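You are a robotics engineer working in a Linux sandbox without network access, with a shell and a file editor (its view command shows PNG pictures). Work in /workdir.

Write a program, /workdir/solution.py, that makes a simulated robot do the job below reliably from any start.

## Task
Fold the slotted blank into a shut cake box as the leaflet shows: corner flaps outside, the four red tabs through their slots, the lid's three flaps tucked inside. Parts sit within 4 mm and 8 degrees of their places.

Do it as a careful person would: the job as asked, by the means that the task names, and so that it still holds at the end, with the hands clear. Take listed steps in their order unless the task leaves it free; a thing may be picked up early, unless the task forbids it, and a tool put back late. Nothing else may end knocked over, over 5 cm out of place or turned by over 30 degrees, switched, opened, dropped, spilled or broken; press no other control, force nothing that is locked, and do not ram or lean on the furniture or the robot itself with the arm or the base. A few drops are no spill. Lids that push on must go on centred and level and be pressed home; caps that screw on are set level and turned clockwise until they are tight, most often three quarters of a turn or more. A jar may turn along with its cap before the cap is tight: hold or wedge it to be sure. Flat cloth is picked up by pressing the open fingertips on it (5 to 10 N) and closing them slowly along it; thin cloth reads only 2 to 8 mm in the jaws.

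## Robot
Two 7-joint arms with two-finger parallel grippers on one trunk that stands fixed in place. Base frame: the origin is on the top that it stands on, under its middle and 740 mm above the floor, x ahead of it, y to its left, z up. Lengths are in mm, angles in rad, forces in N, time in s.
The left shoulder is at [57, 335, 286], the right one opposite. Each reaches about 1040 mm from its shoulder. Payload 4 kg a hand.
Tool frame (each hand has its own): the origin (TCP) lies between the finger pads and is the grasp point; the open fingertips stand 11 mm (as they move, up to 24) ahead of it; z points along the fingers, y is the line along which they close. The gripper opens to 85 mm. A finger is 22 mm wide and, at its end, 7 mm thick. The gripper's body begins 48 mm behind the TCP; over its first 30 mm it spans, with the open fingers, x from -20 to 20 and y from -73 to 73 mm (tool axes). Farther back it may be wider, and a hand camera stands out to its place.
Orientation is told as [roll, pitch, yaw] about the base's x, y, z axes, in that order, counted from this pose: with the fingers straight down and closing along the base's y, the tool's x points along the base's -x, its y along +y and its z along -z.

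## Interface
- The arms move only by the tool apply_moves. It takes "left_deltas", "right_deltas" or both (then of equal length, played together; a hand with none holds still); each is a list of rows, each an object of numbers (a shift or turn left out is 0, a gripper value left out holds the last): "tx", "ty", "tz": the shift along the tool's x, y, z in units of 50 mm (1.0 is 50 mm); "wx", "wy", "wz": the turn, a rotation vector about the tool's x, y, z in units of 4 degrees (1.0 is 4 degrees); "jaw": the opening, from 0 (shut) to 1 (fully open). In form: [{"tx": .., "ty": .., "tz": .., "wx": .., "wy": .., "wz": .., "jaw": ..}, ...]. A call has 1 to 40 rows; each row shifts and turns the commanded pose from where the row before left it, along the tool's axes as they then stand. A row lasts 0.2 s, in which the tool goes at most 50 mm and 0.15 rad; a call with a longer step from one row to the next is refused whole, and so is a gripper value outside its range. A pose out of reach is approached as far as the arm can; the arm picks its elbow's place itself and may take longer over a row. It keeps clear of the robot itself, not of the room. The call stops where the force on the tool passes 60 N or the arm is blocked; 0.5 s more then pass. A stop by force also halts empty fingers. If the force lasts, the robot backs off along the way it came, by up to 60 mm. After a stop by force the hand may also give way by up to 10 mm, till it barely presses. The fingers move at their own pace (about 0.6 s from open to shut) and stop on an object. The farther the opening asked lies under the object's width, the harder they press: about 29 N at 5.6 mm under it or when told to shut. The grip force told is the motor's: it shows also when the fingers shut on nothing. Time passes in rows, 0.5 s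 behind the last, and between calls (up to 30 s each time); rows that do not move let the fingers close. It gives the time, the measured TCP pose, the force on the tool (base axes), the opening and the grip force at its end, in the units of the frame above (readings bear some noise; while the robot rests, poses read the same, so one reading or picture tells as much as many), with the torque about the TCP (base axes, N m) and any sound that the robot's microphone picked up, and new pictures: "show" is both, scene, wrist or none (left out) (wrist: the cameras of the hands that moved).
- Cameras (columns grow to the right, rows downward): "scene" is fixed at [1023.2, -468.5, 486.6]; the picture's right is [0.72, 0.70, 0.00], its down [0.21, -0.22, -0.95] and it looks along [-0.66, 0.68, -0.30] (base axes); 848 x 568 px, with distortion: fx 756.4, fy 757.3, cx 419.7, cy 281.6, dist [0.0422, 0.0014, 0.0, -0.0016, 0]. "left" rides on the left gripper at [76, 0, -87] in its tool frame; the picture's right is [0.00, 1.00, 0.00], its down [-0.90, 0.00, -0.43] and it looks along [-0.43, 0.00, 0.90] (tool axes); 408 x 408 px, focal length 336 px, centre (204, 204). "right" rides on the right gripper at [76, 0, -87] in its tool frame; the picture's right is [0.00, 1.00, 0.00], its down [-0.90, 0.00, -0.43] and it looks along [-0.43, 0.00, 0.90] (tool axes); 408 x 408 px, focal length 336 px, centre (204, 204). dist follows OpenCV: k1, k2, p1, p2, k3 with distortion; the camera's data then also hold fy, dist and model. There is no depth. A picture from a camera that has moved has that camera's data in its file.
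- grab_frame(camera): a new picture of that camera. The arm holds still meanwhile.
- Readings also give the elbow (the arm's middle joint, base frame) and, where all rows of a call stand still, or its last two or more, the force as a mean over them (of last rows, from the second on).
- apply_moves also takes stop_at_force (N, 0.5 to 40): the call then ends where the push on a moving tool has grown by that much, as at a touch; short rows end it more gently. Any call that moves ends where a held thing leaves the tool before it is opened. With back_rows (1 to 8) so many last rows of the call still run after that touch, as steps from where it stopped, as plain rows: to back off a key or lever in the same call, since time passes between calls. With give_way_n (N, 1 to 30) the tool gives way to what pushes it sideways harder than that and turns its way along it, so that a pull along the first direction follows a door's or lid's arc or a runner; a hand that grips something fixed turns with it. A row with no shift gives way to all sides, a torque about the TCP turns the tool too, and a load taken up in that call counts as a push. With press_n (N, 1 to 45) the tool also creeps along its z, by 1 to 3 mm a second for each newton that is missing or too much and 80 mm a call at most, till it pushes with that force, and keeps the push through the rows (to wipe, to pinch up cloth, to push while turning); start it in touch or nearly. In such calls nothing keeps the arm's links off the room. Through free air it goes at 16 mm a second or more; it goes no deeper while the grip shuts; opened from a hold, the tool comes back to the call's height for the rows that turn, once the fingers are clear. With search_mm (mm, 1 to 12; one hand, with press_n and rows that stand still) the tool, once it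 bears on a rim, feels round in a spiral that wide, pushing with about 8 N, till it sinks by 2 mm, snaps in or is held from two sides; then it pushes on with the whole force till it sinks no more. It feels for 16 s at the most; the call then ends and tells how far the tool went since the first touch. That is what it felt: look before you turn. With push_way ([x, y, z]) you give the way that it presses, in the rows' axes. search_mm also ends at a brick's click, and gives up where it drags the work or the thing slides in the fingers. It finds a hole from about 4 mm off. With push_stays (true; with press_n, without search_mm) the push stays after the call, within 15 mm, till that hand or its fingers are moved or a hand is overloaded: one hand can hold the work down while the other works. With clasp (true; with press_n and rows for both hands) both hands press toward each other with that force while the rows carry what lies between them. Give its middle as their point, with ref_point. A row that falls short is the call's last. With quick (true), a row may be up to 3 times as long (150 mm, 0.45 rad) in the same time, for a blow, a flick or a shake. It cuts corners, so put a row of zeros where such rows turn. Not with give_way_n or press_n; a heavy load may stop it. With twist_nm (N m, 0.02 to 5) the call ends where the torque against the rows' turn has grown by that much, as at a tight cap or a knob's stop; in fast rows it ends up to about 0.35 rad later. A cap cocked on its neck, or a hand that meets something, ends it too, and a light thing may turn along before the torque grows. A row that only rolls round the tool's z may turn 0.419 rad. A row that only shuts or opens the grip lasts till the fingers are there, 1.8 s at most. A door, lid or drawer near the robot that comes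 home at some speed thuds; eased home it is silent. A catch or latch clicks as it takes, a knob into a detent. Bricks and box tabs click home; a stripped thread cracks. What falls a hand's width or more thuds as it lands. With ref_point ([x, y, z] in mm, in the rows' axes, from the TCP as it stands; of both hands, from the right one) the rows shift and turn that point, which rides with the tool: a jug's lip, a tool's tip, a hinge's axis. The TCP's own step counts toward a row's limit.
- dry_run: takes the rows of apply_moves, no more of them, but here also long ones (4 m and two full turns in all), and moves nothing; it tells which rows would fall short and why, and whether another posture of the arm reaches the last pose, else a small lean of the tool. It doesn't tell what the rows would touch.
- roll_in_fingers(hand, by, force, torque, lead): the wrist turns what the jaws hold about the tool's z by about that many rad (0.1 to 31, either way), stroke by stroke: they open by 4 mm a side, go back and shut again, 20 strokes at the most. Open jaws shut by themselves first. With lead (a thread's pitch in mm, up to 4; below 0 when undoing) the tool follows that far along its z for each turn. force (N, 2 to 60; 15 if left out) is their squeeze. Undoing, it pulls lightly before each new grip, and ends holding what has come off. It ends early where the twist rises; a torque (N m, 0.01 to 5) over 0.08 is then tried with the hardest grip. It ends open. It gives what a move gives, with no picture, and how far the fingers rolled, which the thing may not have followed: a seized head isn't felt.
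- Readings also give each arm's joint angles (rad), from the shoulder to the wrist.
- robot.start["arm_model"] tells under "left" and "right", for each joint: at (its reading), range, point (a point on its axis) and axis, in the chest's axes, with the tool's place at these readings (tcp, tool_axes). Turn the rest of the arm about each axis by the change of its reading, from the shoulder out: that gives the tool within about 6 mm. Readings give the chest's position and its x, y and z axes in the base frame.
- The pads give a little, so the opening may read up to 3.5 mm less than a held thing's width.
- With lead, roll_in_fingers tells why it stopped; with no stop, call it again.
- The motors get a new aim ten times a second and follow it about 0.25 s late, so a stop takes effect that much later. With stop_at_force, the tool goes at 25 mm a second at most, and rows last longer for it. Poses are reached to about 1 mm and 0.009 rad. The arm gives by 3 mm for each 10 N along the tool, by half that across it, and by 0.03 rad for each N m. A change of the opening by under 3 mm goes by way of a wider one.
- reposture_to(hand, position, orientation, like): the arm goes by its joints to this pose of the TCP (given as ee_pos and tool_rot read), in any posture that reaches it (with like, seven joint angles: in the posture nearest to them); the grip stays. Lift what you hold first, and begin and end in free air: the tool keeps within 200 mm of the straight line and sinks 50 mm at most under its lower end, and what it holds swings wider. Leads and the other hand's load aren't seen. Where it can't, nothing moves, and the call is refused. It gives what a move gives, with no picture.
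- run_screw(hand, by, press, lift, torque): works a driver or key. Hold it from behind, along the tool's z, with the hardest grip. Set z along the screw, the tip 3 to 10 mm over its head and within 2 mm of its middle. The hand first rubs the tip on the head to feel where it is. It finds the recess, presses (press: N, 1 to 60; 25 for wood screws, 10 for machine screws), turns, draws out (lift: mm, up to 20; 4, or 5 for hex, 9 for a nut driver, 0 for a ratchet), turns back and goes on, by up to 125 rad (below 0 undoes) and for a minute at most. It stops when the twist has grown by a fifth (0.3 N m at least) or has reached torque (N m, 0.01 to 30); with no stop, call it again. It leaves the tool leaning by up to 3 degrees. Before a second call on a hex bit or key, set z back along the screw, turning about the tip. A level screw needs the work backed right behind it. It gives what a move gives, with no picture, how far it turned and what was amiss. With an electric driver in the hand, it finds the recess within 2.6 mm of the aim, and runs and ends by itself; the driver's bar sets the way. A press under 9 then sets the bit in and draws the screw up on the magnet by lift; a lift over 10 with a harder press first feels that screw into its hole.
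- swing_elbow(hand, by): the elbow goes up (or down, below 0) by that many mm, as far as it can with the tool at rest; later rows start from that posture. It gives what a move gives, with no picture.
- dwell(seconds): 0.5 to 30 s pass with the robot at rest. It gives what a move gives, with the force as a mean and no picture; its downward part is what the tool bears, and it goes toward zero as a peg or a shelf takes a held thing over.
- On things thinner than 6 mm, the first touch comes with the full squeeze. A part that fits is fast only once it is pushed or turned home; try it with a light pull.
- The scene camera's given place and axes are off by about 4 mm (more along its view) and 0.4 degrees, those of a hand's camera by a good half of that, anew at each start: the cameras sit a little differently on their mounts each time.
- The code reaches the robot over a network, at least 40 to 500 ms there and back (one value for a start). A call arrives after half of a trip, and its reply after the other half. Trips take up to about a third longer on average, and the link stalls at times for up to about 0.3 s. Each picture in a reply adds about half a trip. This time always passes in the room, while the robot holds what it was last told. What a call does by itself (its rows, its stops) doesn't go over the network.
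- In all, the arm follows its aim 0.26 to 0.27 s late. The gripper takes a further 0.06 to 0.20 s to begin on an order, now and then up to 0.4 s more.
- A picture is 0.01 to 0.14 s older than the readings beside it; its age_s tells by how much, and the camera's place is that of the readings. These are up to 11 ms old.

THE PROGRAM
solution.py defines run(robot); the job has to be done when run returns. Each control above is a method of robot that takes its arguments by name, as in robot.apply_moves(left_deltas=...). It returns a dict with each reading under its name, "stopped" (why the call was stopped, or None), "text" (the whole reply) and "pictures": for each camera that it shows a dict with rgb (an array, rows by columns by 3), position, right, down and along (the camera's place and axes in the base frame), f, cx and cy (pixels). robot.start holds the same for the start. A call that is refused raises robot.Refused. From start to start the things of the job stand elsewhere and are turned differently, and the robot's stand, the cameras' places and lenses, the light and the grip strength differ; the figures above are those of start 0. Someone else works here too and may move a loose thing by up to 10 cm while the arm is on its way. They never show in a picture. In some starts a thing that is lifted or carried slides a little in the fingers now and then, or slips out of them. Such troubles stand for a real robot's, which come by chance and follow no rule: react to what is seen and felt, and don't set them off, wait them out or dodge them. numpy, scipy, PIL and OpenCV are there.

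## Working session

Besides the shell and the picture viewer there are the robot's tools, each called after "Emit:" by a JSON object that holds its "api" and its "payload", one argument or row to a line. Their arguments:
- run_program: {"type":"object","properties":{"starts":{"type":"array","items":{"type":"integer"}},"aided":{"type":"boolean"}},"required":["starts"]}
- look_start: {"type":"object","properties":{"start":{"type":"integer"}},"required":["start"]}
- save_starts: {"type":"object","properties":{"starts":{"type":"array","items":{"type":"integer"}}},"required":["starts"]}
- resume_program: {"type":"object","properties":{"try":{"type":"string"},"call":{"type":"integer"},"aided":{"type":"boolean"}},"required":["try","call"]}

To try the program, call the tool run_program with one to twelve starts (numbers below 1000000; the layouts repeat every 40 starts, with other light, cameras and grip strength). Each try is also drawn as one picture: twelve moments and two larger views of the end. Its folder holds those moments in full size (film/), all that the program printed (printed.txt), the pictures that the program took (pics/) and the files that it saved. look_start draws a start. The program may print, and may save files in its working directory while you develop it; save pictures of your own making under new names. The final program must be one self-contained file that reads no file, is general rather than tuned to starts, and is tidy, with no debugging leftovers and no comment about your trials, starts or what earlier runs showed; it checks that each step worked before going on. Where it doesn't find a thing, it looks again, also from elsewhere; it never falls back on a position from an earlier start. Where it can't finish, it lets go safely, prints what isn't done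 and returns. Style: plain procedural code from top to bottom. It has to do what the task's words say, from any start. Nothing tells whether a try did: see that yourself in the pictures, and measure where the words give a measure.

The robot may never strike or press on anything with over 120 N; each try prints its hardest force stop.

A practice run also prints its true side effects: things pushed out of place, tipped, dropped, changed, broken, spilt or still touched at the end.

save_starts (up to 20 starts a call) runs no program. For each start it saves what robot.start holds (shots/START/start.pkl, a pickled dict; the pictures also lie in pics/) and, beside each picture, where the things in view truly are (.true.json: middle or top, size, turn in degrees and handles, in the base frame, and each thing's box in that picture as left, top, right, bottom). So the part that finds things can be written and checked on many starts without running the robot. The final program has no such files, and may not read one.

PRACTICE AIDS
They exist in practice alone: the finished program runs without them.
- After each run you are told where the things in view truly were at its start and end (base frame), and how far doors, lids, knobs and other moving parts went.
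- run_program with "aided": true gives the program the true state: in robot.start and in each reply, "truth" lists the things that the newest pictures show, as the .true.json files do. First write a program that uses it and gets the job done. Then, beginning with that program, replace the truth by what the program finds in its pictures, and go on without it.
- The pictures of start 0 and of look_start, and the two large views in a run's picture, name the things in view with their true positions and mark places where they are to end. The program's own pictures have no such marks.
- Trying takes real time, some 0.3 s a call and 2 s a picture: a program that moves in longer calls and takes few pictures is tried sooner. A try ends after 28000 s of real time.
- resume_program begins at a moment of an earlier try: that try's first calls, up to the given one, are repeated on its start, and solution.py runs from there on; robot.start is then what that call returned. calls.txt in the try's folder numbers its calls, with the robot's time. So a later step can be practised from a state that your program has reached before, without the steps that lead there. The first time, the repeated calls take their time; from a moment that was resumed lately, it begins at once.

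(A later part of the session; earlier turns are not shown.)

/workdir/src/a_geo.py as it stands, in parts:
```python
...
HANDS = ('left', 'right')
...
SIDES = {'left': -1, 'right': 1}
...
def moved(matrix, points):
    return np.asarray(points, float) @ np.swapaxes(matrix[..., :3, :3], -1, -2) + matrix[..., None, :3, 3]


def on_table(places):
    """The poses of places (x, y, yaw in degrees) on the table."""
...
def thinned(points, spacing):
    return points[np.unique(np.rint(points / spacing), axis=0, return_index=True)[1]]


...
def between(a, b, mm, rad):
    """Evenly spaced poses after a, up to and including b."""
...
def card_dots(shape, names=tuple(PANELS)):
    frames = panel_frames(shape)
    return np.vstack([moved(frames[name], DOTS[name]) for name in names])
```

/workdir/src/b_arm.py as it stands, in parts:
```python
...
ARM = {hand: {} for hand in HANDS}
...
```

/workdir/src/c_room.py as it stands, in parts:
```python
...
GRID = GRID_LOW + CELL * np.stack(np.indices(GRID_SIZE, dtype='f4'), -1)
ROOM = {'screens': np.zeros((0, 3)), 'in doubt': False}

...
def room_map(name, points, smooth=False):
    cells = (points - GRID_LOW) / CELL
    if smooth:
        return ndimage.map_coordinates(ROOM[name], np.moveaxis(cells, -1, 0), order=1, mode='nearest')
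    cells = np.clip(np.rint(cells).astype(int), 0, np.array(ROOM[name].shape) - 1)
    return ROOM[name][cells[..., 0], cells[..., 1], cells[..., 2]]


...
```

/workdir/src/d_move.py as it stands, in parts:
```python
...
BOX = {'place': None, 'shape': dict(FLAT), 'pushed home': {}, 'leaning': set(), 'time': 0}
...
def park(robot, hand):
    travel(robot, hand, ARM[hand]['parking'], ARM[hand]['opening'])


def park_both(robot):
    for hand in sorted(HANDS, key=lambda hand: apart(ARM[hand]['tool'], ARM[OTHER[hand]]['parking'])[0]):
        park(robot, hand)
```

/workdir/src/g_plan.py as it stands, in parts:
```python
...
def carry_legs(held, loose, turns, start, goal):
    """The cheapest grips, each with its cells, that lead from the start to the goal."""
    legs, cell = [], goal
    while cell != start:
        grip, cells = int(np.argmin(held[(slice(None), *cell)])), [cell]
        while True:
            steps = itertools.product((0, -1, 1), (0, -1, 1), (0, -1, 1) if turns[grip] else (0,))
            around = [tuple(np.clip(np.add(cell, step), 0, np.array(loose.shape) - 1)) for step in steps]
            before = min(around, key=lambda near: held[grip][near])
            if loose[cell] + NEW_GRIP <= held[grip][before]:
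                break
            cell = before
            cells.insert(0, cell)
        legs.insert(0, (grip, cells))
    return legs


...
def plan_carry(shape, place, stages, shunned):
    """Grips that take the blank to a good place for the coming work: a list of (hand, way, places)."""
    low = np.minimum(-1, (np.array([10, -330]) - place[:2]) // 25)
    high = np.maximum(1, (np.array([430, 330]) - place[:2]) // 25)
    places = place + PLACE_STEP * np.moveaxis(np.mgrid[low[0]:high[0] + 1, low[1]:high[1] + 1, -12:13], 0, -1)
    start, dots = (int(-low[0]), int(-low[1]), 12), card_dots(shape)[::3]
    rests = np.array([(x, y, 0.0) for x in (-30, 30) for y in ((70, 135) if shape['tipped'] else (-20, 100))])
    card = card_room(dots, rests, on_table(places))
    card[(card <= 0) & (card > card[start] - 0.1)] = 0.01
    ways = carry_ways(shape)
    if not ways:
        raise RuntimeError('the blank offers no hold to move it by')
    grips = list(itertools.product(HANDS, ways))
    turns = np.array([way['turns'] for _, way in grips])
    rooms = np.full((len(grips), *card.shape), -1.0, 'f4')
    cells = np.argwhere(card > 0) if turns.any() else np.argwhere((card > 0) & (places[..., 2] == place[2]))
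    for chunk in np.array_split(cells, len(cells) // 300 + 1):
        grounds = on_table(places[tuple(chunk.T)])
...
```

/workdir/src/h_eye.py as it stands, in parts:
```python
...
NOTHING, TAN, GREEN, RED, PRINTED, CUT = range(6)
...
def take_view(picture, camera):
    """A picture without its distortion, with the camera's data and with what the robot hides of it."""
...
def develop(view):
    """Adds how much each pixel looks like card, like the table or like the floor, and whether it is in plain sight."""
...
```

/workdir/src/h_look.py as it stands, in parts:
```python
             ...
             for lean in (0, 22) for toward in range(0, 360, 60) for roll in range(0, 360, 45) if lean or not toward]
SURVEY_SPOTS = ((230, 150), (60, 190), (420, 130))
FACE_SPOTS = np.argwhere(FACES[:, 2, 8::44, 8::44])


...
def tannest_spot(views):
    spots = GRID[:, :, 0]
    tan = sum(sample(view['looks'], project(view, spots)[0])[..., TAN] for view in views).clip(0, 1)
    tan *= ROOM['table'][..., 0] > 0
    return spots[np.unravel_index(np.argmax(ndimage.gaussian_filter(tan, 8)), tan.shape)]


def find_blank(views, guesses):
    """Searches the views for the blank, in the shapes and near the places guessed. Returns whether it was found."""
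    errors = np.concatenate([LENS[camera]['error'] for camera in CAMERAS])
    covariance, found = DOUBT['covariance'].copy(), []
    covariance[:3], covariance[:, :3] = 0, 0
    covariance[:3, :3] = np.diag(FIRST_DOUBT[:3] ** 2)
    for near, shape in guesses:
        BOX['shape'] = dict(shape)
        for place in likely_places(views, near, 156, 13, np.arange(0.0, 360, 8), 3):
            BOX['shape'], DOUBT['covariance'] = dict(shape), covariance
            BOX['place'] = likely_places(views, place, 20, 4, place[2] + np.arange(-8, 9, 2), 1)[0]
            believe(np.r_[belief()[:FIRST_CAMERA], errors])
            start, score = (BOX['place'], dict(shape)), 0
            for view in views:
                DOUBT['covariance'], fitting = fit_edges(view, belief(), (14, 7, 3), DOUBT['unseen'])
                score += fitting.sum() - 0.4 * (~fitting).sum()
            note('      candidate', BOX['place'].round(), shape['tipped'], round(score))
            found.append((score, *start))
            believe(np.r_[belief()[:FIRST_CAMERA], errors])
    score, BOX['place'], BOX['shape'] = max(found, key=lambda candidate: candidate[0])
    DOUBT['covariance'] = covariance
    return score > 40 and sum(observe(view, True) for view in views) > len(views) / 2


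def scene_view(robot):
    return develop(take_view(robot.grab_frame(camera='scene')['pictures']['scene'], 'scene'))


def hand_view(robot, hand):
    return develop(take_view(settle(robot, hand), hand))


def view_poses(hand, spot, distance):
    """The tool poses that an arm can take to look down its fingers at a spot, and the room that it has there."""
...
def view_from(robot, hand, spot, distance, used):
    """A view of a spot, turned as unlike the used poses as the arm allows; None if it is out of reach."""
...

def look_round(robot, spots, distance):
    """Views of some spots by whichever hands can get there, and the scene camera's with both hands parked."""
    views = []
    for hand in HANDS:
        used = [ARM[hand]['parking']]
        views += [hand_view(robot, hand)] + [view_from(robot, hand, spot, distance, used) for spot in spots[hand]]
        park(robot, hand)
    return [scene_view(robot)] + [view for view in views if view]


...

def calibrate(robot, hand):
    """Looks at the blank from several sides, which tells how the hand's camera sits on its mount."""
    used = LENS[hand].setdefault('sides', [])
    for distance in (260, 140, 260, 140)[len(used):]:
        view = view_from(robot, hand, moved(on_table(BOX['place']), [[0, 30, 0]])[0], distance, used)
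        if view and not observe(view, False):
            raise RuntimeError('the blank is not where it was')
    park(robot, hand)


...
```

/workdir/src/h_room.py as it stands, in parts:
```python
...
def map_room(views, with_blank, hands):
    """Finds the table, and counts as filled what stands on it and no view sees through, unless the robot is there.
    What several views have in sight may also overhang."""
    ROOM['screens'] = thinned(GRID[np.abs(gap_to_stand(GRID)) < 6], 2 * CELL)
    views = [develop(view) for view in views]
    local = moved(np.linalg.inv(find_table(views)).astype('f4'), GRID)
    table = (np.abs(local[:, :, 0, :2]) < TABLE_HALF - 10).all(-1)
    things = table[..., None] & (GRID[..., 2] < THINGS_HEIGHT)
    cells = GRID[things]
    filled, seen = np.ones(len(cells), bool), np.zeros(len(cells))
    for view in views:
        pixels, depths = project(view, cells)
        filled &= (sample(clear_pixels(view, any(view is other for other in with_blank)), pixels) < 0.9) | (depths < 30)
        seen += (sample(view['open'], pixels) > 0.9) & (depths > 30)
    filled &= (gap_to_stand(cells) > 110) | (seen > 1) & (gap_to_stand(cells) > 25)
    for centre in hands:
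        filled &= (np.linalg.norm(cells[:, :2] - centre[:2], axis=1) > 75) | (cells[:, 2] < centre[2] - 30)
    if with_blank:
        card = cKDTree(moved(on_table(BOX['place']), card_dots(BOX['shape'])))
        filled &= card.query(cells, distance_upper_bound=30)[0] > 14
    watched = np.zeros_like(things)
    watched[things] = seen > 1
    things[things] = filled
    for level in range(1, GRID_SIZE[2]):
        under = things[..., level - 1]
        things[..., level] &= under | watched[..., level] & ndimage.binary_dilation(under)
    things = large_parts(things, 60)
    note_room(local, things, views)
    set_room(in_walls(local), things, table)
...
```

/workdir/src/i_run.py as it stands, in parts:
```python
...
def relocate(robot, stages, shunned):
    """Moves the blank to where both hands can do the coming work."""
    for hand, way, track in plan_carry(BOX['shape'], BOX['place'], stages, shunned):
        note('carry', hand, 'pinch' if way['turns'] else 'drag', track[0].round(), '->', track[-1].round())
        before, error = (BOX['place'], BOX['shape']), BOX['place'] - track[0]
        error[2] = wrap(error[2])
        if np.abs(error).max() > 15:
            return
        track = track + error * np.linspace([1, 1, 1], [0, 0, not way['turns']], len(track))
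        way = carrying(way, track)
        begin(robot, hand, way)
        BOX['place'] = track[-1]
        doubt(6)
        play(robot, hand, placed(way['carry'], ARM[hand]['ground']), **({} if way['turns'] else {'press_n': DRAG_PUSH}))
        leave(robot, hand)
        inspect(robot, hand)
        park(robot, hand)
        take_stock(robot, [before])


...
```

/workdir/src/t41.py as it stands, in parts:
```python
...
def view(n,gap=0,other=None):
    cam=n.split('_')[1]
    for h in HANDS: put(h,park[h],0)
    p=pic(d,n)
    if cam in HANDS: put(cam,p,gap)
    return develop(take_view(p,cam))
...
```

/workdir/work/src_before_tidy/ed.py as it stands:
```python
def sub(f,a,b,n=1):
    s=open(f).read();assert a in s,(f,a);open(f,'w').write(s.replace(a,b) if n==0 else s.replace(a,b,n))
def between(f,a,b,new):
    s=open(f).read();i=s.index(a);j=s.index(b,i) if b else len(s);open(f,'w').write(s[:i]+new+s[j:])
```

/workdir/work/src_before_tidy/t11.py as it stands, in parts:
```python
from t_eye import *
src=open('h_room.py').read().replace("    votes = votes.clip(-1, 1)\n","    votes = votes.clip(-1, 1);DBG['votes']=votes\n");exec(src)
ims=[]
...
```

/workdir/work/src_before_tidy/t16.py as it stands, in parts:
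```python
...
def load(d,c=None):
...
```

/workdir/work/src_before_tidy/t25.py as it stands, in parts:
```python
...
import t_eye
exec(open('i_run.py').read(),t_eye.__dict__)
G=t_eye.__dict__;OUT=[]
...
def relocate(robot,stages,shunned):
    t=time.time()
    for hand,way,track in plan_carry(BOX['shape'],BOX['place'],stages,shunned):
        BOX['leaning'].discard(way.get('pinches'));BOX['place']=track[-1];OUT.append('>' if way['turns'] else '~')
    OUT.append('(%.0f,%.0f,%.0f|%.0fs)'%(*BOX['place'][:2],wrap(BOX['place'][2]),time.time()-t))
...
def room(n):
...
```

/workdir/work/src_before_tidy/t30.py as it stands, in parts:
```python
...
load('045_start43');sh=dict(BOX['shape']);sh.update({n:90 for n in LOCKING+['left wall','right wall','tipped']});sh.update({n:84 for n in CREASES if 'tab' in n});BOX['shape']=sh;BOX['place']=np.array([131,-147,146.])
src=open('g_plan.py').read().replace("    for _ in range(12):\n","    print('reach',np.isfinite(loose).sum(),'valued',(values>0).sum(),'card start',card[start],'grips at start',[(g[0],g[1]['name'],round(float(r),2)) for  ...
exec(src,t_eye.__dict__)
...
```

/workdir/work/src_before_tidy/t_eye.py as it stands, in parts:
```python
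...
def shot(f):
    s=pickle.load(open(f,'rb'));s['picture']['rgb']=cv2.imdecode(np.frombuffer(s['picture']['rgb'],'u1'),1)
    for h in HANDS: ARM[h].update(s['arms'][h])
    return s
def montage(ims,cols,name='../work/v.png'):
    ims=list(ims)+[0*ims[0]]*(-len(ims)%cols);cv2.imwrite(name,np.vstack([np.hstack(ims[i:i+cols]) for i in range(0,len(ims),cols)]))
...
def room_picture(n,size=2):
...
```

```bash
cd /workdir/src; sed -n 150,299p h_card.py; cat x_stop.py t41.py t_eye.py; sed -n 70,140p dev_log.py
```

```text
    return [name for name in CREASES if name.endswith('tab') and view['camera'] == 'scene']


def visible_edges(view, skipped=()):
    """Points on the card's edges that a view should show: their pixels and normals, the looks expected across
    them, how the belief moves them, and their weights."""
    frames, camera = frames_at(BOX['place'], BOX['shape']), camera_pose(view)
    points = moved(frames[RIM_PANEL], RIM[:, None, :3])[:, 0]
    pixels, depths = project(view, points)
    along = project(view, moved(frames[RIM_PANEL], RIM[:, None, :3] + RIM[:, None, 3:6])[:, 0])[0] - pixels
    normals = unit(along[:, ::-1] * [1, -1])
    either_side = pixels[:, None] + np.array([[-5], [0], [5]]) * normals[:, None]
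    shown = (depths > 40) & (sample(view['open'], either_side).min(1) > 0.5)
    shown &= np.linalg.norm(along, axis=1) * depths / view['f'] > 0.2
    shown &= ~np.any([riders(name)[RIM_PANEL] for name in (*skipped, *too_small(view))], 0)
    shown[shown] = cast(view, pixels[shown], frames)[1] > depths[shown] - 5
    expected = np.zeros((len(points), 15), 'u1')
    across = pixels[shown, None] + np.linspace(-3.5, 3.5, 15)[:, None] * normals[shown, None]
    expected[shown] = cast(view, across, frames, dark_inside=BOX['shape']['lid'] > 75)[0]
    shown &= DISTINCT[expected[:, :, None], expected[:, None]].mean((1, 2)) > 0.25
    points, pixels, depths, normals, expected = (array[shown] for array in (points, pixels, depths, normals, expected))
    local = (points - camera[:3, 3]) @ camera[:3, :3]
    pull = np.c_[normals, -(normals * local[:, :2]).sum(1) / depths] * (view['f'] / depths)[:, None]
    push, jacobian = pull @ camera[:3, :3].T, np.zeros((len(points), len(FIRST_DOUBT)))
    jacobian[:, :3] = np.c_[push[:, :2], np.radians(np.cross(points - [*BOX['place'][:2], 0], push)[:, 2])]
    for index, (crease, frame) in enumerate(zip(CREASES, frames[1:]), 3):
        turning = np.cross(points - frame[:3, 3], push) @ np.cross(frame[:3, 1], frame[:3, 2])
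        jacobian[:, index] = np.radians(turning) * riders(crease)[RIM_PANEL[shown]] * (not is_fixed(crease))
    first = FIRST_CAMERA + 6 * CAMERAS.index(view['camera'])
    jacobian[:, first:first + 6] = np.c_[-pull, np.radians(np.cross(pull, local))]
    sharing = np.bincount(RIM_SIDE[shown])[RIM_SIDE[shown]]
    return pixels, normals, expected, jacobian, 1 / (0.5 ** 2 + sharing * (0.3 ** 2 + (0.35 * view['f'] / depths) ** 2))


def match_profiles(view, pixels, normals, expected, reach):
    """Slides the looks expected across some edges along their normals. Colours tell which edge it is; as
    they bleed into shadows, the contrast then tells just where it lies. Returns offsets, and which were found."""
    steps = np.arange(-2 * reach - 6, 2 * reach + 7) / 2
    lines = pixels[:, None] + np.arange(-2 * reach - 13, 2 * reach + 14)[:, None] / 2 * normals[:, None]
    scores = likeness(view, lines)
    match = np.mean([picked(scores[:, k:k + len(steps)], expected[:, k, None]) for k in range(15)], 0)
    rough = np.argmax(match - 0.12 * np.abs(steps) / reach, 1)
    colours = np.lib.stride_tricks.sliding_window_view(sample(view['rgb'], lines), 15, 1)
    parts = (expected[..., None] == np.arange(CUT + 1)).astype('f4')
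    parts = (parts - parts.mean(1, keepdims=True)) / np.sqrt(parts.sum(1, keepdims=True) + 0.5)
    contrast = np.sqrt(((colours @ parts[:, None]) ** 2).sum((2, 3)))
    near = (np.abs(steps - steps[rough, None]) <= 3) & (match > match.max(1, keepdims=True) - 0.35)
    best = np.argmax(contrast * near, 1).clip(1, len(steps) - 2)
    before, peak, after = contrast[np.arange(len(best))[:, None], best[:, None] + [-1, 0, 1]].T
    offsets = steps[best] + 0.25 * ((after - before) / np.maximum(2 * peak - before - after, 1e-3)).clip(-2, 2)
    return offsets, (match.max(1) > 0.72) & (peak >= np.maximum(before, after)) & (peak > 8) & (np.abs(offsets) < reach)


def fit_edges(view, prior, reaches, skipped=()):
    """Moves the belief to suit a view's edges. Returns the new covariance, and which edge points then fit."""
    trust = np.linalg.inv(DOUBT['covariance'])
    for reach in reaches:
        *profiles, jacobian, weights = visible_edges(view, skipped)
        offsets, found = match_profiles(view, *profiles, reach)
        change, start = np.zeros(len(prior)), belief()
        for scale in np.geomspace(reach, 1 + reach / 8, 6):
            firm = weights * found / (1 + ((offsets - jacobian @ change) / scale) ** 2) ** 2
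            sureness = trust + jacobian.T * firm @ jacobian
            change = np.linalg.solve(sureness, jacobian.T @ (firm * offsets) + trust @ (prior - start))
        believe(start + change)
    return np.linalg.inv(sureness), found & (np.abs(offsets - jacobian @ change) < 1.8)


def pixels_round(view, points, most):
    """A grid over the part of a view that some points take up, and the area that each grid point stands for."""
    pixels, depths = project(view, points)
    size = np.array(view['open'].shape[::-1]) - 1
    low, high = (pixels.min(0) - 3).clip(0, size), (pixels.max(0) + 3).clip(0, size)
    step = max(1.0, np.sqrt(np.prod(high - low) / most))
    grid = np.moveaxis(np.mgrid[low[0]:high[0]:step, low[1]:high[1]:step], 0, -1).reshape(-1, 2)
    return grid[:len(grid) * (depths.min() > 20)], step ** 2


def scan_crease(view, crease):
    """For each angle of a crease, how many of a view's pixels would show what they do."""
    moving = np.flatnonzero(riders(crease))
    sweep = [frames_at(BOX['place'], with_crease(BOX['shape'], crease, angle)) for angle in ANGLES]
    reached = np.vstack([moved(frames[panel], DOTS[NAMES[panel]][::2]) for frames in sweep[::4] for panel in moving])
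    pixels, area = pixels_round(view, reached, 3000)
    scores = likeness(view, pixels, 0.4 * (view['camera'] in HANDS))
    scores[:, NOTHING] = np.maximum(scores[:, NOTHING], sample(view['maybe cloth'], pixels))
    others, behind = cast(view, pixels, sweep[0], np.flatnonzero(riders(crease) == 0))
    drawn = [cast(view, pixels, frames, moving) for frames in sweep]
    return area * np.array([picked(scores, np.where(depths < behind, looks, others)).sum() for looks, depths in drawn])


def scan_creases(view):
    """Turns each crease to the angle that the pictures speak for. Returns those that were turned."""
    turned = []
    for crease in CREASES:
        if crease == 'lid' and is_fixed(crease) or is_locked(crease) or crease in too_small(view):
            continue
        scores, off = scan_crease(view, crease), angles_off(crease)
        if crease in DOUBT['unseen']:
            scores = DOUBT['unseen'][crease] = DOUBT['unseen'][crease] + scores
        slack = 4 + 250 / DOTS[crease][:, 1].max()
        least, share = (30, 0.05) if crease in DOUBT['unseen'] else (350 if view['camera'] in HANDS else 80, 0.25)
        if scores.max() - scores[off <= slack].max() > least + share * np.ptp(scores):
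            best = ANGLES[np.argmax(scores - 0.002 * np.ptp(scores) * off)]
            note('      scan', view['camera'], crease, '%.0f -> %.0f' % (BOX['shape'][crease], best), 'gain %.0f of %.0f' % (scores.max() - scores[off <= slack].max(), np.ptp(scores)))
            BOX['shape'] = with_crease(BOX['shape'], crease, float(best))
            doubt(0, [crease])
            DOUBT['unseen'][crease] = scores
            turned.append(crease)
    return turned


def angles_off(crease):
    """How far from the belief each of the scanned angles would put a crease."""
    return np.abs([with_crease(BOX['shape'], crease, angle)[crease] - BOX['shape'][crease] for angle in ANGLES])


def crease_is_plain(crease):
    """Whether the pictures rule out every far angle of a crease and pin its edges down."""
    scores, length = DOUBT['unseen'][crease], DOTS[crease][:, 1].max()
    off, index = angles_off(crease), 3 + CREASES.index(crease)
    spread = np.sqrt(DOUBT['covariance'][index, index]) * (not is_fixed(crease))
    return scores[off < 5].max() - scores[off > 12 + 300 / length].max() > 30 and spread < 0.6 + 50 / length


def agreement(view):
    """How many pixels in the card's outline show what they should, and how many something else for sure."""
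    pixels, area = pixels_round(view, moved(on_table(BOX['place']), card_dots(BOX['shape'])[::3]), 6000)
    looks, scores = cast(view, pixels, frames_at(BOX['place'], BOX['shape']))[0], likeness(view, pixels, 0)
    agree = picked(scores, looks)[looks > 0].sum()
    return area * agree, area * (scores[looks > 0, :PRINTED].sum() - agree)


def observe(view, scan):
    """Takes a view into the belief, unless it gainsays it. Returns whether it did."""
    prior, before = belief(), (dict(BOX['shape']), dict(DOUBT['unseen']))
    DOUBT['covariance'] = DOUBT['covariance'] + np.diag(DRIFT ** 2)
    fit_edges(view, prior, (18, 8), DOUBT['unseen'])
    for crease in scan_creases(view) if scan else ():
        prior[3 + CREASES.index(crease)] = BOX['shape'][crease]
    covariance, fitting = fit_edges(view, prior, (10, 5, 3))
    agree, clash = agreement(view)
    note_fit(view, fitting, agree, clash)
    if clash > 0.1 * agree + 150 or fitting.sum() < 0.4 * len(fitting) - 12:
        believe(prior)
        BOX['shape'], DOUBT['unseen'] = before
        return False
    DOUBT['covariance'] = covariance
    DOUBT['unseen'] = {crease: scores for crease, scores in DOUBT['unseen'].items() if not crease_is_plain(crease)}
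    return True


def fold_box(robot):
    checkpoint(robot)
from t40 import *
d='049_start1005';N=names(d)
ROOM['screens']=thinned(GRID[np.abs(gap_to_stand(GRID))<6],2*CELL)
park={'left':pic(d,'009_left'),'right':pic(d,'024_right')}
def view(n,gap=0,other=None):
    cam=n.split('_')[1]
    for h in HANDS: put(h,park[h],0)
    p=pic(d,n)
    if cam in HANDS: put(cam,p,gap)
    return develop(take_view(p,cam))
for n in ['036_scene']+N[3:20]: view(n,85)
BOX['shape']={**FLAT,'left wall':90,'right wall':90,'front wall':90,**{f:90 for f in FRONT_FLAPS},**{f:50 for f in BACK_FLAPS},**{n:88 for n in FLAT if n.endswith('tab')}}
BOX['place']=np.array([300.,170,20]);ims=[]
vs=[view(n,g) for n,g in (('317_scene',0),('310_right',30),('315_left',0),('322_right',0))]
print(find_blank([vs[0],vs[2],vs[3]],[(BOX['place'],BOX['shape'])]),BOX['place'])
for n,g in (('317_scene',0),('315_left',0),('322_right',0),('328_left',0)):
    v=view(n,g);doubt(2);print(n,observe(v,False),FIT['t'],BOX['place']);ims.append(overlay(v,n))
BOX['shape'].update({'tipped':90,'back wall':90});doubt(1.5,['tipped','back wall']);doubt(3);doubt(2)
v=view('340_right');ims.append(overlay(v,'340 before'));print(observe(v,False),FIT['t'],BOX['place']);ims.append(overlay(v,'340 after'))
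print(observe(v,True),FIT['t'],BOX['place'],BOX['shape'])
cv2.imwrite('../work/v.png',np.vstack([np.hstack(ims[:3]),np.pad(np.hstack(ims[3:]),((0,0),(0,201),(0,0)))]))
P0=BOX['place'].copy();S0=dict(BOX['shape'])
for t in (90,84,78):
    s={**S0,'tipped':t,'back wall':t};print(t,find_blank([v],[(P0,s)]),BOX['place'],BOX['shape']['tipped'],FIT['t'],'local',place_of(np.linalg.inv(on_table(P0))@on_table(BOX['place'])))
    if t==90: ims=[overlay(v,'340')]
for n in ('322_right','328_left','340_right'):
    p=pic(d,n);h=n.split('_')[1];put(h,p,0);T=np.linalg.inv(on_table(P0))@ARM[h]['measured'];print(n,'tip at',(T@[0,0,124,1])[:3],'z',T[:3,2],'x',T[:3,0])
vs=[view(n,0) for n in ('345_scene','346_left','347_right')]
for t in (90,60,45,30):
    s={**S0,'tipped':t,'back wall':t};print(t,find_blank(vs,[(P0,s)]),BOX['place'],BOX['shape']['tipped'],FIT['t'],'local',place_of(np.linalg.inv(on_table(P0))@on_table(BOX['place'])))
    if t==45: ims+=[overlay(w,'') for w in vs[:2]]
cv2.imwrite('../work/v.png',np.hstack(ims))
import sys,os,pickle,zlib,time,glob,json
os.chdir('/workdir/src')
for f in 'a_geo b_arm c_room d_move e_ways f_jobs g_plan h_eye h_card h_room h_look'.split():
    if os.path.exists(f+'.py'): exec(compile(open(f+'.py').read(),f+'.py','exec'))
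DBG={}
def note(*a,**k): print(*a)
def note_way(ways,*name): ways[-1]['name']=name
np.set_printoptions(suppress=True,precision=2,linewidth=170)
sys.path.insert(0,'../work');from room import things
def fresh():
    for c in CAMERAS: LENS[c].update(tints=np.zeros((200,200),'f4'),error=np.zeros(6))
def start(n):
    fresh();s=pickle.load(open(f'../shots/{n}/start.pkl','rb'));s['time']=0;take_readings(s)
    for h in HANDS: ARM[h].update(tool=ARM[h]['measured'],opening=85,way=None,since=0)
    return s,[take_view(s['pictures'][c],c) for c in CAMERAS]
def shot(f):
    s=pickle.load(open(f,'rb'));s['picture']['rgb']=cv2.imdecode(np.frombuffer(s['picture']['rgb'],'u1'),1)
    for h in HANDS: ARM[h].update(s['arms'][h])
    return s
def montage(ims,cols,name='../work/v.png'):
    ims=list(ims)+[0*ims[0]]*(-len(ims)%cols);cv2.imwrite(name,np.vstack([np.hstack(ims[i:i+cols]) for i in range(0,len(ims),cols)]))
def brief(n): return ''.join(w[0] for w in n.split())
FIT={}
def note_fit(v,f,a,c): FIT.update(t='%d/%d clash %.2f'%(f.sum(),len(f),c/max(a,1)),share=f.mean() if len(f) else 1,clash=c/max(a,1))
def note_room(local,things,views): DBG.update(local=local,things=things)
def room_picture(n,size=2):
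    h=(DBG['things']*(GRID[...,2]+10)).max(2);im=np.dstack([(ROOM['table'][...,0]>0)*90+0*h,h*.9,h*.9]).astype('u1');im[in_walls(DBG['local'][:,:,10])]=(60,60,60);im[(gap_to_stand(GRID[:,:,5])<0)]=(255,0,255)
    im=cv2.resize(im[::-1,::-1],None,fx=size,fy=size,interpolation=0).copy()
    def P(p): return [int((150.5-(p[1]+750)/10)*size),int((105.5-(p[0]+350)/10)*size)]
    if BOX['place'] is not None:
        for p in moved(on_table(BOX['place']),card_dots(BOX['shape'])[::4]): cv2.circle(im,P(p),1,(0,140,255),-1)
    for t in things(n%40).values():
        if 'leaflet' in t['name']: cv2.polylines(im,[np.array([P(p) for p in moved(on_table([*t['centre'][:2],t['yaw']]),[(210,98,0),(210,-98,0),(-210,-98,0),(-210,98,0)])])],True,(0,0,255))
        if 'shirt' in t['name']: cv2.circle(im,P(t['centre']),10*size,(0,200,0))
    for h in HANDS: cv2.circle(im,P(ARM[h]['parking']),0) if 0 else cv2.circle(im,P(ARM[h]['parking'][:3,3]),4,(255,255,255),-1)
    cv2.putText(im,str(n),(4,20),0,.6,(255,255,255),2);return im
    DEV['now'].update({n: t['now'] for n, t in seen.items() if 'now' in t})
    shape = {**BOX['shape'], **DEV['now']}
    names = [n for n in seen if n in PIVOT]
    def miss(p):
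        frames = panel_frames({**shape, 'tipped': p[3]})
        spots = [moved(on_table(p[:3]) @ frames[n], [[PIVOT[n], 0, 0]])[0] - seen[n]['pivot'] for n in names]
        if 'box' in seen:
            spots.append(moved(on_table(p[:3]) @ frames['base'], [[0, 0, 0]])[0] - seen['box']['centre'])
        return np.r_[np.ravel(spots), 0.001 * (p - first)]
    if DEV['true'] is None and 'box' in seen:
        DEV['true'] = np.array([*seen['box']['centre'][:2], seen['box']['yaw'], BOX['shape']['tipped']]) if not RESUME else np.r_[BOX['place'], BOX['shape']['tipped']]
    if DEV['true'] is not None and len(names) > 2:
        first = DEV['true']
        DEV['true'] = least_squares(miss, first).x


class Counted:
    def __init__(self, robot):
        self.robot, self.start, self.Refused = robot, robot.start, robot.Refused
        DEV['reply'] = robot.start

    def __getattr__(self, name):
        def call(*a, **k):
            DEV['calls'] += 1
            reply = getattr(self.robot, name)(*a, **k)
            DEV['time'] = reply.get('time', DEV['time'])
            DEV['reply'] = reply
            return reply
        return call


def checkpoint(robot):
    if DEV['saved'] != DEV['calls']:
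        DEV['saved'], KEEP['bare'] = DEV['calls'], ROOM['bare']
        state = {name: globals()[name] for name in ('ARM', 'BOX', 'KEEP', 'LENS', 'DOUBT')}
        open('state_%03d.z' % DEV['calls'], 'wb').write(zlib.compress(pickle.dumps(state)))
        note('STATE', BOX['place'].round(), angles(BOX['shape']), 'real %.0f' % (time.time() - DEV['t0']))
        if DEV['now']: note(' TRUE', DEV['true'].round(), angles({n: DEV['now'][n] for n in FLAT if n in DEV['now']}))


plain = {name: globals()[name] for name in ('run', 'wake_up', 'set_room', 'take_view', 'observe')}


def take_view(picture, camera):
    if 'truth' in DEV['reply']: from_truth(DEV['reply']['truth'])
    shot = dict(camera=camera, picture={**picture, 'rgb': cv2.imencode('.png', picture['rgb'])[1].tobytes()}, place=BOX['place'], shape=dict(BOX['shape']),
                true=DEV['true'], now=dict(DEV['now']), call=DEV['calls'], kind=traceback.extract_stack()[-3].name,
                arms={h: {k: v for k, v in ARM[h].items() if k != 'way'} for h in HANDS},
                errors={c: LENS[c]['error'] for c in CAMERAS}, doubt=DOUBT)
    pickle.dump(shot, open('shot_%03d_%s.pkl' % (DEV['calls'], camera), 'wb'))
    return plain['take_view'](picture, camera)


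def observe(view, scan):
    before, ok = BOX['place'], plain['observe'](view, scan)
    words = [traceback.extract_stack()[-2].name, view['camera'], 'ok' if ok else 'MISFIT', DEV['fit'], 'shift', (BOX['place'] - before).round(1)]
    if DEV['true'] is not None:
        error = BOX['place'] - DEV['true'][:3]
        error[2] = wrap(error[2])
        words += ['err', error.round(1), angles({n: BOX['shape'][n] - a for n, a in DEV['now'].items() if abs(BOX['shape'][n] - a) > 3 + 3 * ('tab' in n)})]
    note('    see', *words, *(['unseen', *map(brief, DOUBT['unseen'])] * bool(DOUBT['unseen'])))
    return ok


def set_room(walls, things, table):
    KEEP['room'] = (np.packbits(walls), np.packbits(things), table)
    plain['set_room'](walls, things, table)


def restore(state):
    for name, value in pickle.loads(zlib.decompress(state)).items():
```

```bash
cd /workdir/src; sed -n 95,150p h_card.py; grep -n "def lid_lies_flat" -A6 *.py; grep -n "def tipping_ways" -A32 e_ways.py; sed -n 28,45p d_move.py; sed -n 150,185p d_move.py; sed -n 140,175p dev_log.py; cat mk.py
```

```text
    if crease in LOCKING and angle > 81:
        angle = 90
    elif crease == 'back wall' and angle < 10:
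        angle = 0
    angle = min(max(angle, -2), 128)
    return {**shape, crease: angle, **({'tipped': angle} if crease == 'back wall' and lid_lies_flat(shape) else {})}


def riders(crease):
    """The way in which each panel goes round with a crease: 1, 0 or -1."""
    return RIDES[:, CREASES.index(crease)] - 1 * (crease == 'back wall' and lid_lies_flat(BOX['shape']))


def is_fixed(crease):
    """Whether a tab or the table holds a crease at the angle believed."""
    shape = BOX['shape']
    return (crease in LOCKING and shape[crease] == 90 or crease == 'lid' and lid_lies_flat(shape)
            or crease == 'back wall' and shape[crease] == 0)


def is_locked(crease):
    """Whether a crease is that of a wall which was seen standing, with both of its corner flaps home."""
    square = sum(BOX['shape'][name] == 90 for name in LOCKING if rides_on(name, crease))
    return crease not in DOUBT['unseen'] and square == 3


# What is believed, as one vector with a covariance: the place, the creases, and each camera's error.
FIRST_CAMERA = 3 + len(CREASES)
FIRST_DOUBT = np.r_[8, 8, 4, [1.5] * len(CREASES), [4, 4, 7, 0.4, 0.4, 0.4], [2.5, 2.5, 2.5, 0.25, 0.25, 0.25] * 2]
DRIFT = np.r_[0.2, 0.2, 0.1, [0.4] * len(CREASES), [0.1, 0.1, 0.1, 0.01, 0.01, 0.01] * 3]
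DOUBT = {'covariance': np.diag(FIRST_DOUBT ** 2), 'unseen': {}}
ANGLES = np.arange(0.0, 130, 3)


def belief():
    return np.r_[BOX['place'], [BOX['shape'][name] for name in CREASES], *[LENS[camera]['error'] for camera in CAMERAS]]


def believe(vector):
    BOX['place'] = vector[:3].copy()
    for crease, angle in zip(CREASES, vector[3:FIRST_CAMERA].tolist()):
        if not is_fixed(crease):
            BOX['shape'] = with_crease(BOX['shape'], crease, angle)
    for camera, error in zip(CAMERAS, vector[FIRST_CAMERA:].reshape(-1, 6)):
        LENS[camera]['error'] = error.copy()


def doubt(mm=0.0, creases=()):
    """Widens the doubt about the place, and marks creases as having to be seen anew."""
    extra = np.r_[mm, mm, mm / 2, [8 if name in creases else min(mm, 2) for name in CREASES], [0] * 18]
    DOUBT['covariance'] = DOUBT['covariance'] + np.diag(extra ** 2)
    DOUBT['unseen'].update({name: np.zeros(len(ANGLES)) for name in CREASES if name in creases})


def too_small(view):
    return [name for name in CREASES if name.endswith('tab') and view['camera'] == 'scene']
h_card.py:88:def lid_lies_flat(shape):
h_card.py-89-    return shape['tipped'] == shape['back wall']
h_card.py-90-
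h_card.py-91-
h_card.py-92-def with_crease(shape, crease, angle):
h_card.py-93-    """A shape with one crease turned. Only the tabs can keep some creases near the square, and then they
h_card.py-94-    are square. While the lid lies on the table, the back crease tips the tray."""
172:def tipping_ways(shape):
173-    """Ways to tip the tray over on to its back wall with a fingertip, which draws it home and stays to hold it down."""
174-    shapes = [{**shape, 'tipped': angle, 'back wall': angle} for angle in np.linspace(shape['tipped'], 90, 19)]
175-    frames, keys, ways = [panel_frames(step)['front wall'] for step in shapes], [0, 6, 12, 18], []
176-    for at, back, aside, flip in itertools.product((-35, 35), (20, 10, 32), (-32, -16, 0, 16, 32), (1, -1)):
177-        arc = face_arc(leaning(-Y, X, back, aside, flip), frames, (at, 50))
178-        inward = frames[0][:3, 2]
179-        path = entry(pose(-8 * inward) @ arc[0], 0) + [(pose(inward) @ arc[0], 0, 2.5)] * 3
180-        seated = pose((3 + abs(aside) / 4.5) * Y) @ arc[-1]
181-        path += [(tool, 0, 7.0) for tool in arc[1:]] + [(pose(-depth * Z) @ seated, 0, 2.0) for depth in (2, 3)]
182-        leave = [(pose(12 * Z) @ seated, 0, SLOW), (drawn_back(seated, 100), 0, FAST)]
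183-        ways.append(make_way(path, leave, np.add(keys, 5), [shapes[key] for key in keys], ['front wall'],
184-                             0.004 * (abs(back - 20) + abs(aside) / 2), -ROOF_PUSH * Z))
185-        note_way(ways, at, back, aside, flip)
186-    return ways
187-
188-
189-def lid_ways(shape):
190-    """Ways to stroke the standing lid shut. The path ends where the other hand has to make room."""
191-    angles = np.r_[np.linspace(min(shape['lid'], 60), 72, 9), 77, 81, 85, 88, 91, 93]
192-    shapes = [{**shape, 'lid': angle} for angle in angles]
193-    frames, keys, ways = [panel_frames(step)['lid'] for step in shapes], [0, 4, 11], []
194-    for at, back, aside, flip in itertools.product((0, -25, 25), (25, 15, 35), (-32, -16, 0, 16, 32), (1, -1)):
195-        arc = face_arc(leaning(Y, X, back, aside, flip), frames, (at, 100))
196-        path = entry(pose(12 * Y) @ arc[0], 0) + [(tool, 0, 7.0) for tool in arc[:9]]
197-        path += [(tool, 0, 3.0) for tool in arc[9:12]]
198-        leave = [(tool, 0, 3.0) for tool in arc[12:] + arc[-1:] * 3]
199-        leave += [(pose(8 * Z) @ arc[-1], 0, SLOW), (drawn_back(arc[-1], 100), 0, FAST)]
200-        ways.append(make_way(path, leave, np.add(keys, 3), [shapes[key] for key in keys], ['lid', 'tuck flap'],
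201-                             0.004 * (abs(back - 25) + abs(aside) / 2 + abs(at))))
202-        note_way(ways, at, back, aside, flip)
203-    return ways
204-
            step = np.linalg.inv(arm['tool']) @ tool
            values = np.r_[step[:3, 3] / 50, Rotation.from_matrix(step[:3, :3]).as_rotvec(degrees=True) / 4]
            rows.append(dict(zip(('tx', 'ty', 'tz', 'wx', 'wy', 'wz'), values.tolist())))
            if opening != arm['opening']:
                rows[-1]['jaw'] = opening / FULLY_OPEN
            arm.update(tool=tool, opening=opening)
    for first in range(0, len(rows), 40):
        reply = take_readings(robot.apply_moves(**{f'{hand}_deltas': rows[first:first + 40]}, **options))
        note_heard(reply)
        if reply['stopped'] or 'out of reach' in reply['text']:
            arm.update(tool=arm['measured'], opening=arm['gap'])
            ROOM['in doubt'] = bool(reply['stopped'])
            raise RuntimeError(f"the {hand} hand was stopped: {reply['stopped'] or 'out of reach'}")
    return reply


def settle(robot, hand):
    """Lets a hand in the air come to rest and returns its picture. Takes over its pose if it is astray."""
    """Goes straight by the joints to a pose. Returns whether the robot took the order."""
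    arm, angles = ARM[hand], Rotation.from_matrix(tool[:3, :3] @ TOOL_DOWN).as_euler('xyz')
    try:
        reply = take_readings(robot.reposture_to(hand=hand, position=tool[:3, 3].tolist(), orientation=angles.tolist(),
                                                 like=joints.tolist()))
    except robot.Refused:
        note('REFUSED', hand, arm['joints'].round(2), joints.round(2), ARM[OTHER[hand]]['joints'].round(2))
        return False
    arm['tool'] = tool if apart(tool, arm['measured'])[0] < 5 else arm['measured']
    note_leg(hand, joints, reply)
    if reply['stopped']:
        ROOM['in doubt'] = True
        raise RuntimeError(f"the {hand} arm was stopped: {reply['stopped']}")
    return True


def try_travel(robot, hand, tool, opening):
    """Takes a hand through the air to a pose, in the usual posture. Returns whether there was a way."""
    arm, goal = ARM[hand], usual_posture(hand, tool)[0]
    if opening != arm['opening']:
        play(robot, hand, [(arm['tool'], opening, SLOW)])
    refused = False
    for _ in range(4):
        if apart(arm['tool'], tool)[0] < 5 and np.abs(arm['joints'] - goal).max() < 0.25:
            break
        route = find_route(hand, arm['joints'], goal, refused)
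        if route is None:
            return False
        postures = [joints for a, b in zip(route, route[1:]) for joints in legs_between(hand, a, b)]
        note_route(hand, route, postures)
        for joints, step in zip(postures, [*arm_at(hand, np.array(postures))[0][:-1], tool]):
            refused = not reposture(robot, hand, step, joints)
            if refused or np.abs(arm['joints'] - joints).max() > 0.25:
                break
    return apart(arm['tool'], tool)[0] < 5

    for name, value in pickle.loads(zlib.decompress(state)).items():
        globals()[name].update(value)
    ROOM['bare'] = KEEP['bare']
    set_room(*[np.unpackbits(bits)[:GRID_SIZE.prod()].reshape(GRID_SIZE).astype(bool) for bits in KEEP['room'][:2]], KEEP['room'][2])
    set_parking()


def wake_up(robot):
    if not RESUME:
        return plain['wake_up'](robot)
    DEV['calls'] = DEV['saved'] = RESUME[0]
    restore(base64.b64decode(RESUME[1]))


def run(robot):
    try:
        plain['run'](Counted(robot))
    except Exception:
        note(traceback.format_exc()[-1500:], loud=True)
    if BOX['place'] is not None: note('end', angles(BOX['shape']), loud=True)
"""mk.py [final] [quiet] [resume=dir:call] [extra=file]  -> ../solution.py"""
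import sys,os,base64,re
os.chdir('/workdir/src');A=dict((a.split('=')+[1])[:2] for a in sys.argv[1:])
parts='a_geo b_arm c_room d_move e_ways f_jobs g_plan h_eye h_card h_room h_look i_run'.split()
text='\n\n\n'.join(open(p+'.py').read().strip('\n') for p in parts)+'\n'
if 'final' in A:
    text=re.sub(r'(?m)^ *(note|note_\w+|checkpoint)\(.*\n','',text)
else:
    res=None
    if 'resume' in A:
        d,c=A['resume'].split(':');res=(int(c),base64.b64encode(open(f'../runs/{d}/state_{int(c):03d}.z','rb').read()).decode())
    text+=f"\nLOUD = {'quiet' not in A}\nRESUME = {res!r}\n"
    text+=open('dev_log.py').read()
    if 'extra' in A: text+=open(A['extra']).read()
compile(text,'s','exec');open('../solution.py','w').write(text);print(len(text.split('\n')),'lines');os.system('date')
```

```bash
cd /workdir/src; grep -n "def thinned" -A4 a_geo.py; grep -n "def develop" -A8 h_eye.py; cp -r /workdir/src /workdir/work/src_049; python - <<'E'
from ed import *
sub('h_look.py',"""SURVEY_SPOTS = ((230, 150), (60, 190), (420, 130))
""","""SURVEY_SPOTS = ((230, 150), (60, 190), (420, 130))
SURVEY_SHIFTS = itertools.cycle((0, 60, -50))
""")
sub('h_look.py','''def find_blank(views, guesses):''','''def tippings(shape):
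    """A shape, and those that it takes if the tray tips over or springs back."""
    free = shape['front wall'] > 80 and shape['lid'] < 20
    others = [{**shape, 'tipped': tipped, 'back wall': wall} for tipped, wall in ((0, 0), (45, 45), (90, 90), (0, 90))]
    return [shape] + [other for other in others if free and other != shape]


def find_blank(views, guesses):''')
sub('h_look.py',"""    for near, shape in guesses:
        BOX['shape'] = dict(shape)
""","""    for near, shape in [(near, shape) for near, guess in guesses for shape in tippings(guess)]:
        BOX['shape'] = dict(shape)
""")
between('h_look.py','def look_round(','def calibrate(','''def look_round(robot, spots):
    """Views of some spots by whichever hands can get there, and the scene camera's with both hands parked."""
    views = []
    park_both(robot)
    for hand in HANDS:
        used = [ARM[hand]['parking']]
        views += [hand_view(robot, hand)] + [view_from(robot, hand, spot, 335, used) for spot in spots[hand]]
        park(robot, hand)
    return [scene_view(robot)] + [view for view in views if view]


def spots_beside_blank():
    """For each hand, spots beside the blank that are mapped as filled, which they may be only for want of a view."""
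    filled = GRID[:, :, 0][(ROOM['things'][:, :, 5] < 0) & (ROOM['table'][:, :, 0] > 20)]
    card = cKDTree(moved(on_table(BOX['place']), card_dots(BOX['shape']))[:, :2])
    spots = thinned(filled[card.query(filled[:, :2])[0] < 50], 160)
    return {hand: [spot for spot in spots if SIDES[hand] * spot[1] < 60][:4] for hand in HANDS}


def survey(robot, views, guesses):
    """Looks round the table, finds the blank, looks at what seems to stand beside it, and maps the room."""
    hands = [ARM[hand]['measured'][:3, 3] for hand in HANDS]
    for shift in itertools.islice(SURVEY_SHIFTS, 3):
        fresh = look_round(robot, {hand: [np.array([x + shift, -SIDES[hand] * (y + shift), 0]) for x, y in SURVEY_SPOTS]
                                   for hand in HANDS})
        views, fresh = views + fresh, [develop(view) for view in fresh]
        best = sorted(fresh, key=lambda view: -(view['camera'] == 'scene') - view['looks'][..., TAN].mean())[:4]
        found = find_blank(best, guesses + [(tannest_spot(fresh), BOX['shape'])])
        map_room(views, fresh if found else [], hands)
        if found:
            spots = spots_beside_blank()
            if any(spots.values()):
                more = look_round(robot, spots)
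                map_room(views + more, fresh + more, hands)
            return park_both(robot)
    raise RuntimeError('the blank was not found')


''')
sub('h_room.py',"""        card = cKDTree(moved(on_table(BOX['place']), card_dots(BOX['shape'])))
        filled &= card.query(cells, distance_upper_bound=30)[0] > 14
""","""        card = cKDTree(moved(on_table(BOX['place']), card_dots(BOX['shape']))[:, :2])
        filled &= card.query(cells[:, :2], distance_upper_bound=30)[0] > 14
""")
sub('h_room.py',"""    views = [develop(view) for view in views]
    local""","""    views = ROOM['views'] = [develop(view) for view in views[-45:]]
    local""")
sub('c_room.py',"""'in doubt': False}""","""'views': [], 'in doubt': False}""")
sub('g_plan.py',"""    card[(card <= 0) & (card > card[start] - 0.1)] = 0.01
""","""    grazing = (room_map('things', moved(on_table(places), dots)).min(-1) > -8) & (card > -0.5)
    card[(card <= 0) & (grazing | (card > card[start] - 0.1))] = 0.01
""")
E
grep -n "look_round" *.py
```

```text
65:def thinned(points, spacing):
66-    return points[np.unique(np.rint(points / spacing), axis=0, return_index=True)[1]]
67-
68-
69-def wrap(degrees):
101:def develop(view):
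102-    """Adds how much each pixel looks like card, like the table or like the floor, and whether it is in plain sight."""
103-    cast = colour_cast(view)
104-    soft, (warm, blue) = tints_of(view['rgb'], 1.6) - cast, np.moveaxis(tints_of(view['rgb'], 0.7) - cast, -1, 0)
105-    free = 1 - view['fingers']
106-    red, green = free * step_up(warm, 0.55, 0.3), free * step_up(-warm, 0.3, 0.3)
107-    tan = free * step_up(1.55 * warm - 2.3 * blue, 0.67, 0.3) * (1 - red) * (1 - green)
108-    cast_known = LENS[view['camera']]['tints'].sum() > 90
109-    lit = free * (1 - view['solid']) * (view['rgb'][..., 1] > 30 + 35 * view['arms']) * cast_known
h_look.py:107:def look_round(robot, spots):
h_look.py:130:        fresh = look_round(robot, {hand: [np.array([x + shift, -SIDES[hand] * (y + shift), 0]) for x, y in SURVEY_SPOTS]
h_look.py:139:                more = look_round(robot, spots)
```

```bash
cd /workdir/src; python - <<'E'
from ed import *
sub('g_plan.py',"""    grazing = (room_map('things', moved(on_table(places), dots)).min(-1) > -8) & (card > -0.5)
    card[(card <= 0) & (grazing | (card > card[start] - 0.1))] = 0.01
""","""    card[(card <= 0) & (card > min(card[start] - 0.1, -0.5))] = 0.01
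""")
sub('g_plan.py',"""            return legs
    raise RuntimeError('no place for the next fold can be reached')""","""            return legs
    return []""")
sub('i_run.py','''    """Moves the blank to where both hands can do the coming work."""
    for hand, way, track in plan_carry(BOX['shape'], BOX['place'], stages, shunned):
''','''    """Moves the blank to where both hands can do the coming work. Looks round for more room if there is no way."""
    legs = plan_carry(BOX['shape'], BOX['place'], stages, shunned)
    if not legs:
        survey(robot, ROOM['views'], [(BOX['place'], BOX['shape'])])
        raise RuntimeError('no place for the next fold can be reached')
    for hand, way, track in legs:
''')
sub('t25.py',"""    for hand,way,track in plan_carry(BOX['shape'],BOX['place'],stages,shunned):
""","""    legs=plan_carry(BOX['shape'],BOX['place'],stages,shunned)
    if not legs: raise RuntimeError('no place')
    for hand,way,track in legs:
""")
E
cat > t45.py <<'E'
from t16 import *
import t_eye
ims=[]
for d in sys.argv[1:]:
    load(d);c=int(sorted(glob.glob(f'../runs/{d}/state_*.z'))[0][-5:-2]);keep={h:dict(ARM[h]) for h in HANDS};vs=[]
    for f in sorted(glob.glob(f'../runs/{d}/shot_*.pkl')):
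        s=shot(f)
        if s['call']<=c: vs.append(take_view(s['picture'],s['camera']))
        if s['call']==0: hands=[ARM[h]['measured'][:3,3] for h in HANDS]
    for h in HANDS: ARM[h].update(keep[h])
    map_room(vs,vs[3:],hands);print(d,{h:np.array(v).round().tolist() for h,v in spots_beside_blank().items()})
    for h,v in spots_beside_blank().items(): print(h,[len(view_poses(h,s,335)[0]) for s in v])
    ims.append(room_picture(int(d.split('start')[1]),3))
    import t25;G=t25.G;t25.OUT.clear();G['WORK'].update(tries={},shunned=[],snags=0);n0=G['note'];t=time.time()
    try: G['fold_box'](None)
    except RuntimeError as e: t25.OUT.append('FAIL '+str(e))
    print(' '.join(t25.OUT),'%.0fs'%(time.time()-t),flush=True)
montage(ims,3,'../work/v%d.png'%len(ims))
E
(python t45.py 050_start1003 050_start1043 > /tmp/a.txt 2>&1 &); timeout 400 python t45.py 050_start1083 > /tmp/b.txt 2>&1; sleep 30; grep -v posture /tmp/a.txt /tmp/b.txt
```

```text
/tmp/a.txt:050_start1003 {'left': [], 'right': [[210.0, -500.0, 0.0], [240.0, -540.0, 0.0], [390.0, -320.0, 0.0], [390.0, -230.0, 0.0]]}
/tmp/a.txt:left []
/tmp/a.txt:right [22, 29, 21, 19]
/tmp/a.txt:~ ~ ~ (81,-147,-139|4s) W1.0 ~ (131,-197,-139|8s) W0.8 t0.8 > (81,-172,-124|6s) t1.2 t0.8 > > (31,-172,116|6s) t1.2 o1.2 > > (81,-172,86|6s) o1.2 F1.1 > > (131,-97,-154|11s) F1.2 > > (81,-172,86|17s) B1.1 > (281,-197,71|8s) B1.3 D0.6 > > (81,-272,56|9s) D1.1 > > (331,-272,56|8s) D1.1 > > (181,-122,-169|5s) S1.0 > (199,-190,-149|3s) L1.2 144s
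/tmp/b.txt:050_start1083 {'left': [], 'right': [[220.0, -490.0, 0.0], [240.0, -520.0, 0.0], [400.0, -250.0, 0.0], [490.0, -410.0, 0.0]]}
/tmp/b.txt:left []
/tmp/b.txt:right [22, 23, 18, 15]
/tmp/b.txt:~ (131,-147,-139|3s) W1.1 > ~ (81,-197,71|10s) W1.0 t1.1 t1.1 > > (81,-172,116|9s) t1.2 t1.1 o1.2 > > (56,-172,86|5s) o1.2 > > (206,-247,-139|7s) F0.9 > > (81,-172,86|12s) F1.1 B1.0 > (331,-172,86|8s) B1.3 > > (6,-147,-79|14s) D1.1 D1.0 > (181,-72,-169|6s) D1.0 > (181,-97,-169|4s) S0.8 L1.3 129s
```

```bash
cd /workdir/src; python - <<'E'
from ed import *
sub('h_look.py',"""    spots = thinned(filled[card.query(filled[:, :2])[0] < 50], 160)
""","""    gaps, spots = card.query(filled[:, :2])[0], []
    for spot in filled[np.argsort(gaps)[:np.sum(gaps < 50)]]:
        if all(np.linalg.norm(spot - other) > 140 for other in spots):
            spots.append(spot)
""")
E
sleep 45; grep -v posture /tmp/a.txt; python mk.py quiet extra=x_stop.py
```

```text
050_start1003 {'left': [], 'right': [[210.0, -500.0, 0.0], [240.0, -540.0, 0.0], [390.0, -320.0, 0.0], [390.0, -230.0, 0.0]]}
left []
right [22, 29, 21, 19]
~ ~ ~ (81,-147,-139|4s) W1.0 ~ (131,-197,-139|8s) W0.8 t0.8 > (81,-172,-124|6s) t1.2 t0.8 > > (31,-172,116|6s) t1.2 o1.2 > > (81,-172,86|6s) o1.2 F1.1 > > (131,-97,-154|11s) F1.2 > > (81,-172,86|17s) B1.1 > (281,-197,71|8s) B1.3 D0.6 > > (81,-272,56|9s) D1.1 > > (331,-272,56|8s) D1.1 > > (181,-122,-169|5s) S1.0 > (199,-190,-149|3s) L1.2 144s
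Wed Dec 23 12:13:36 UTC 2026
2362 lines
```

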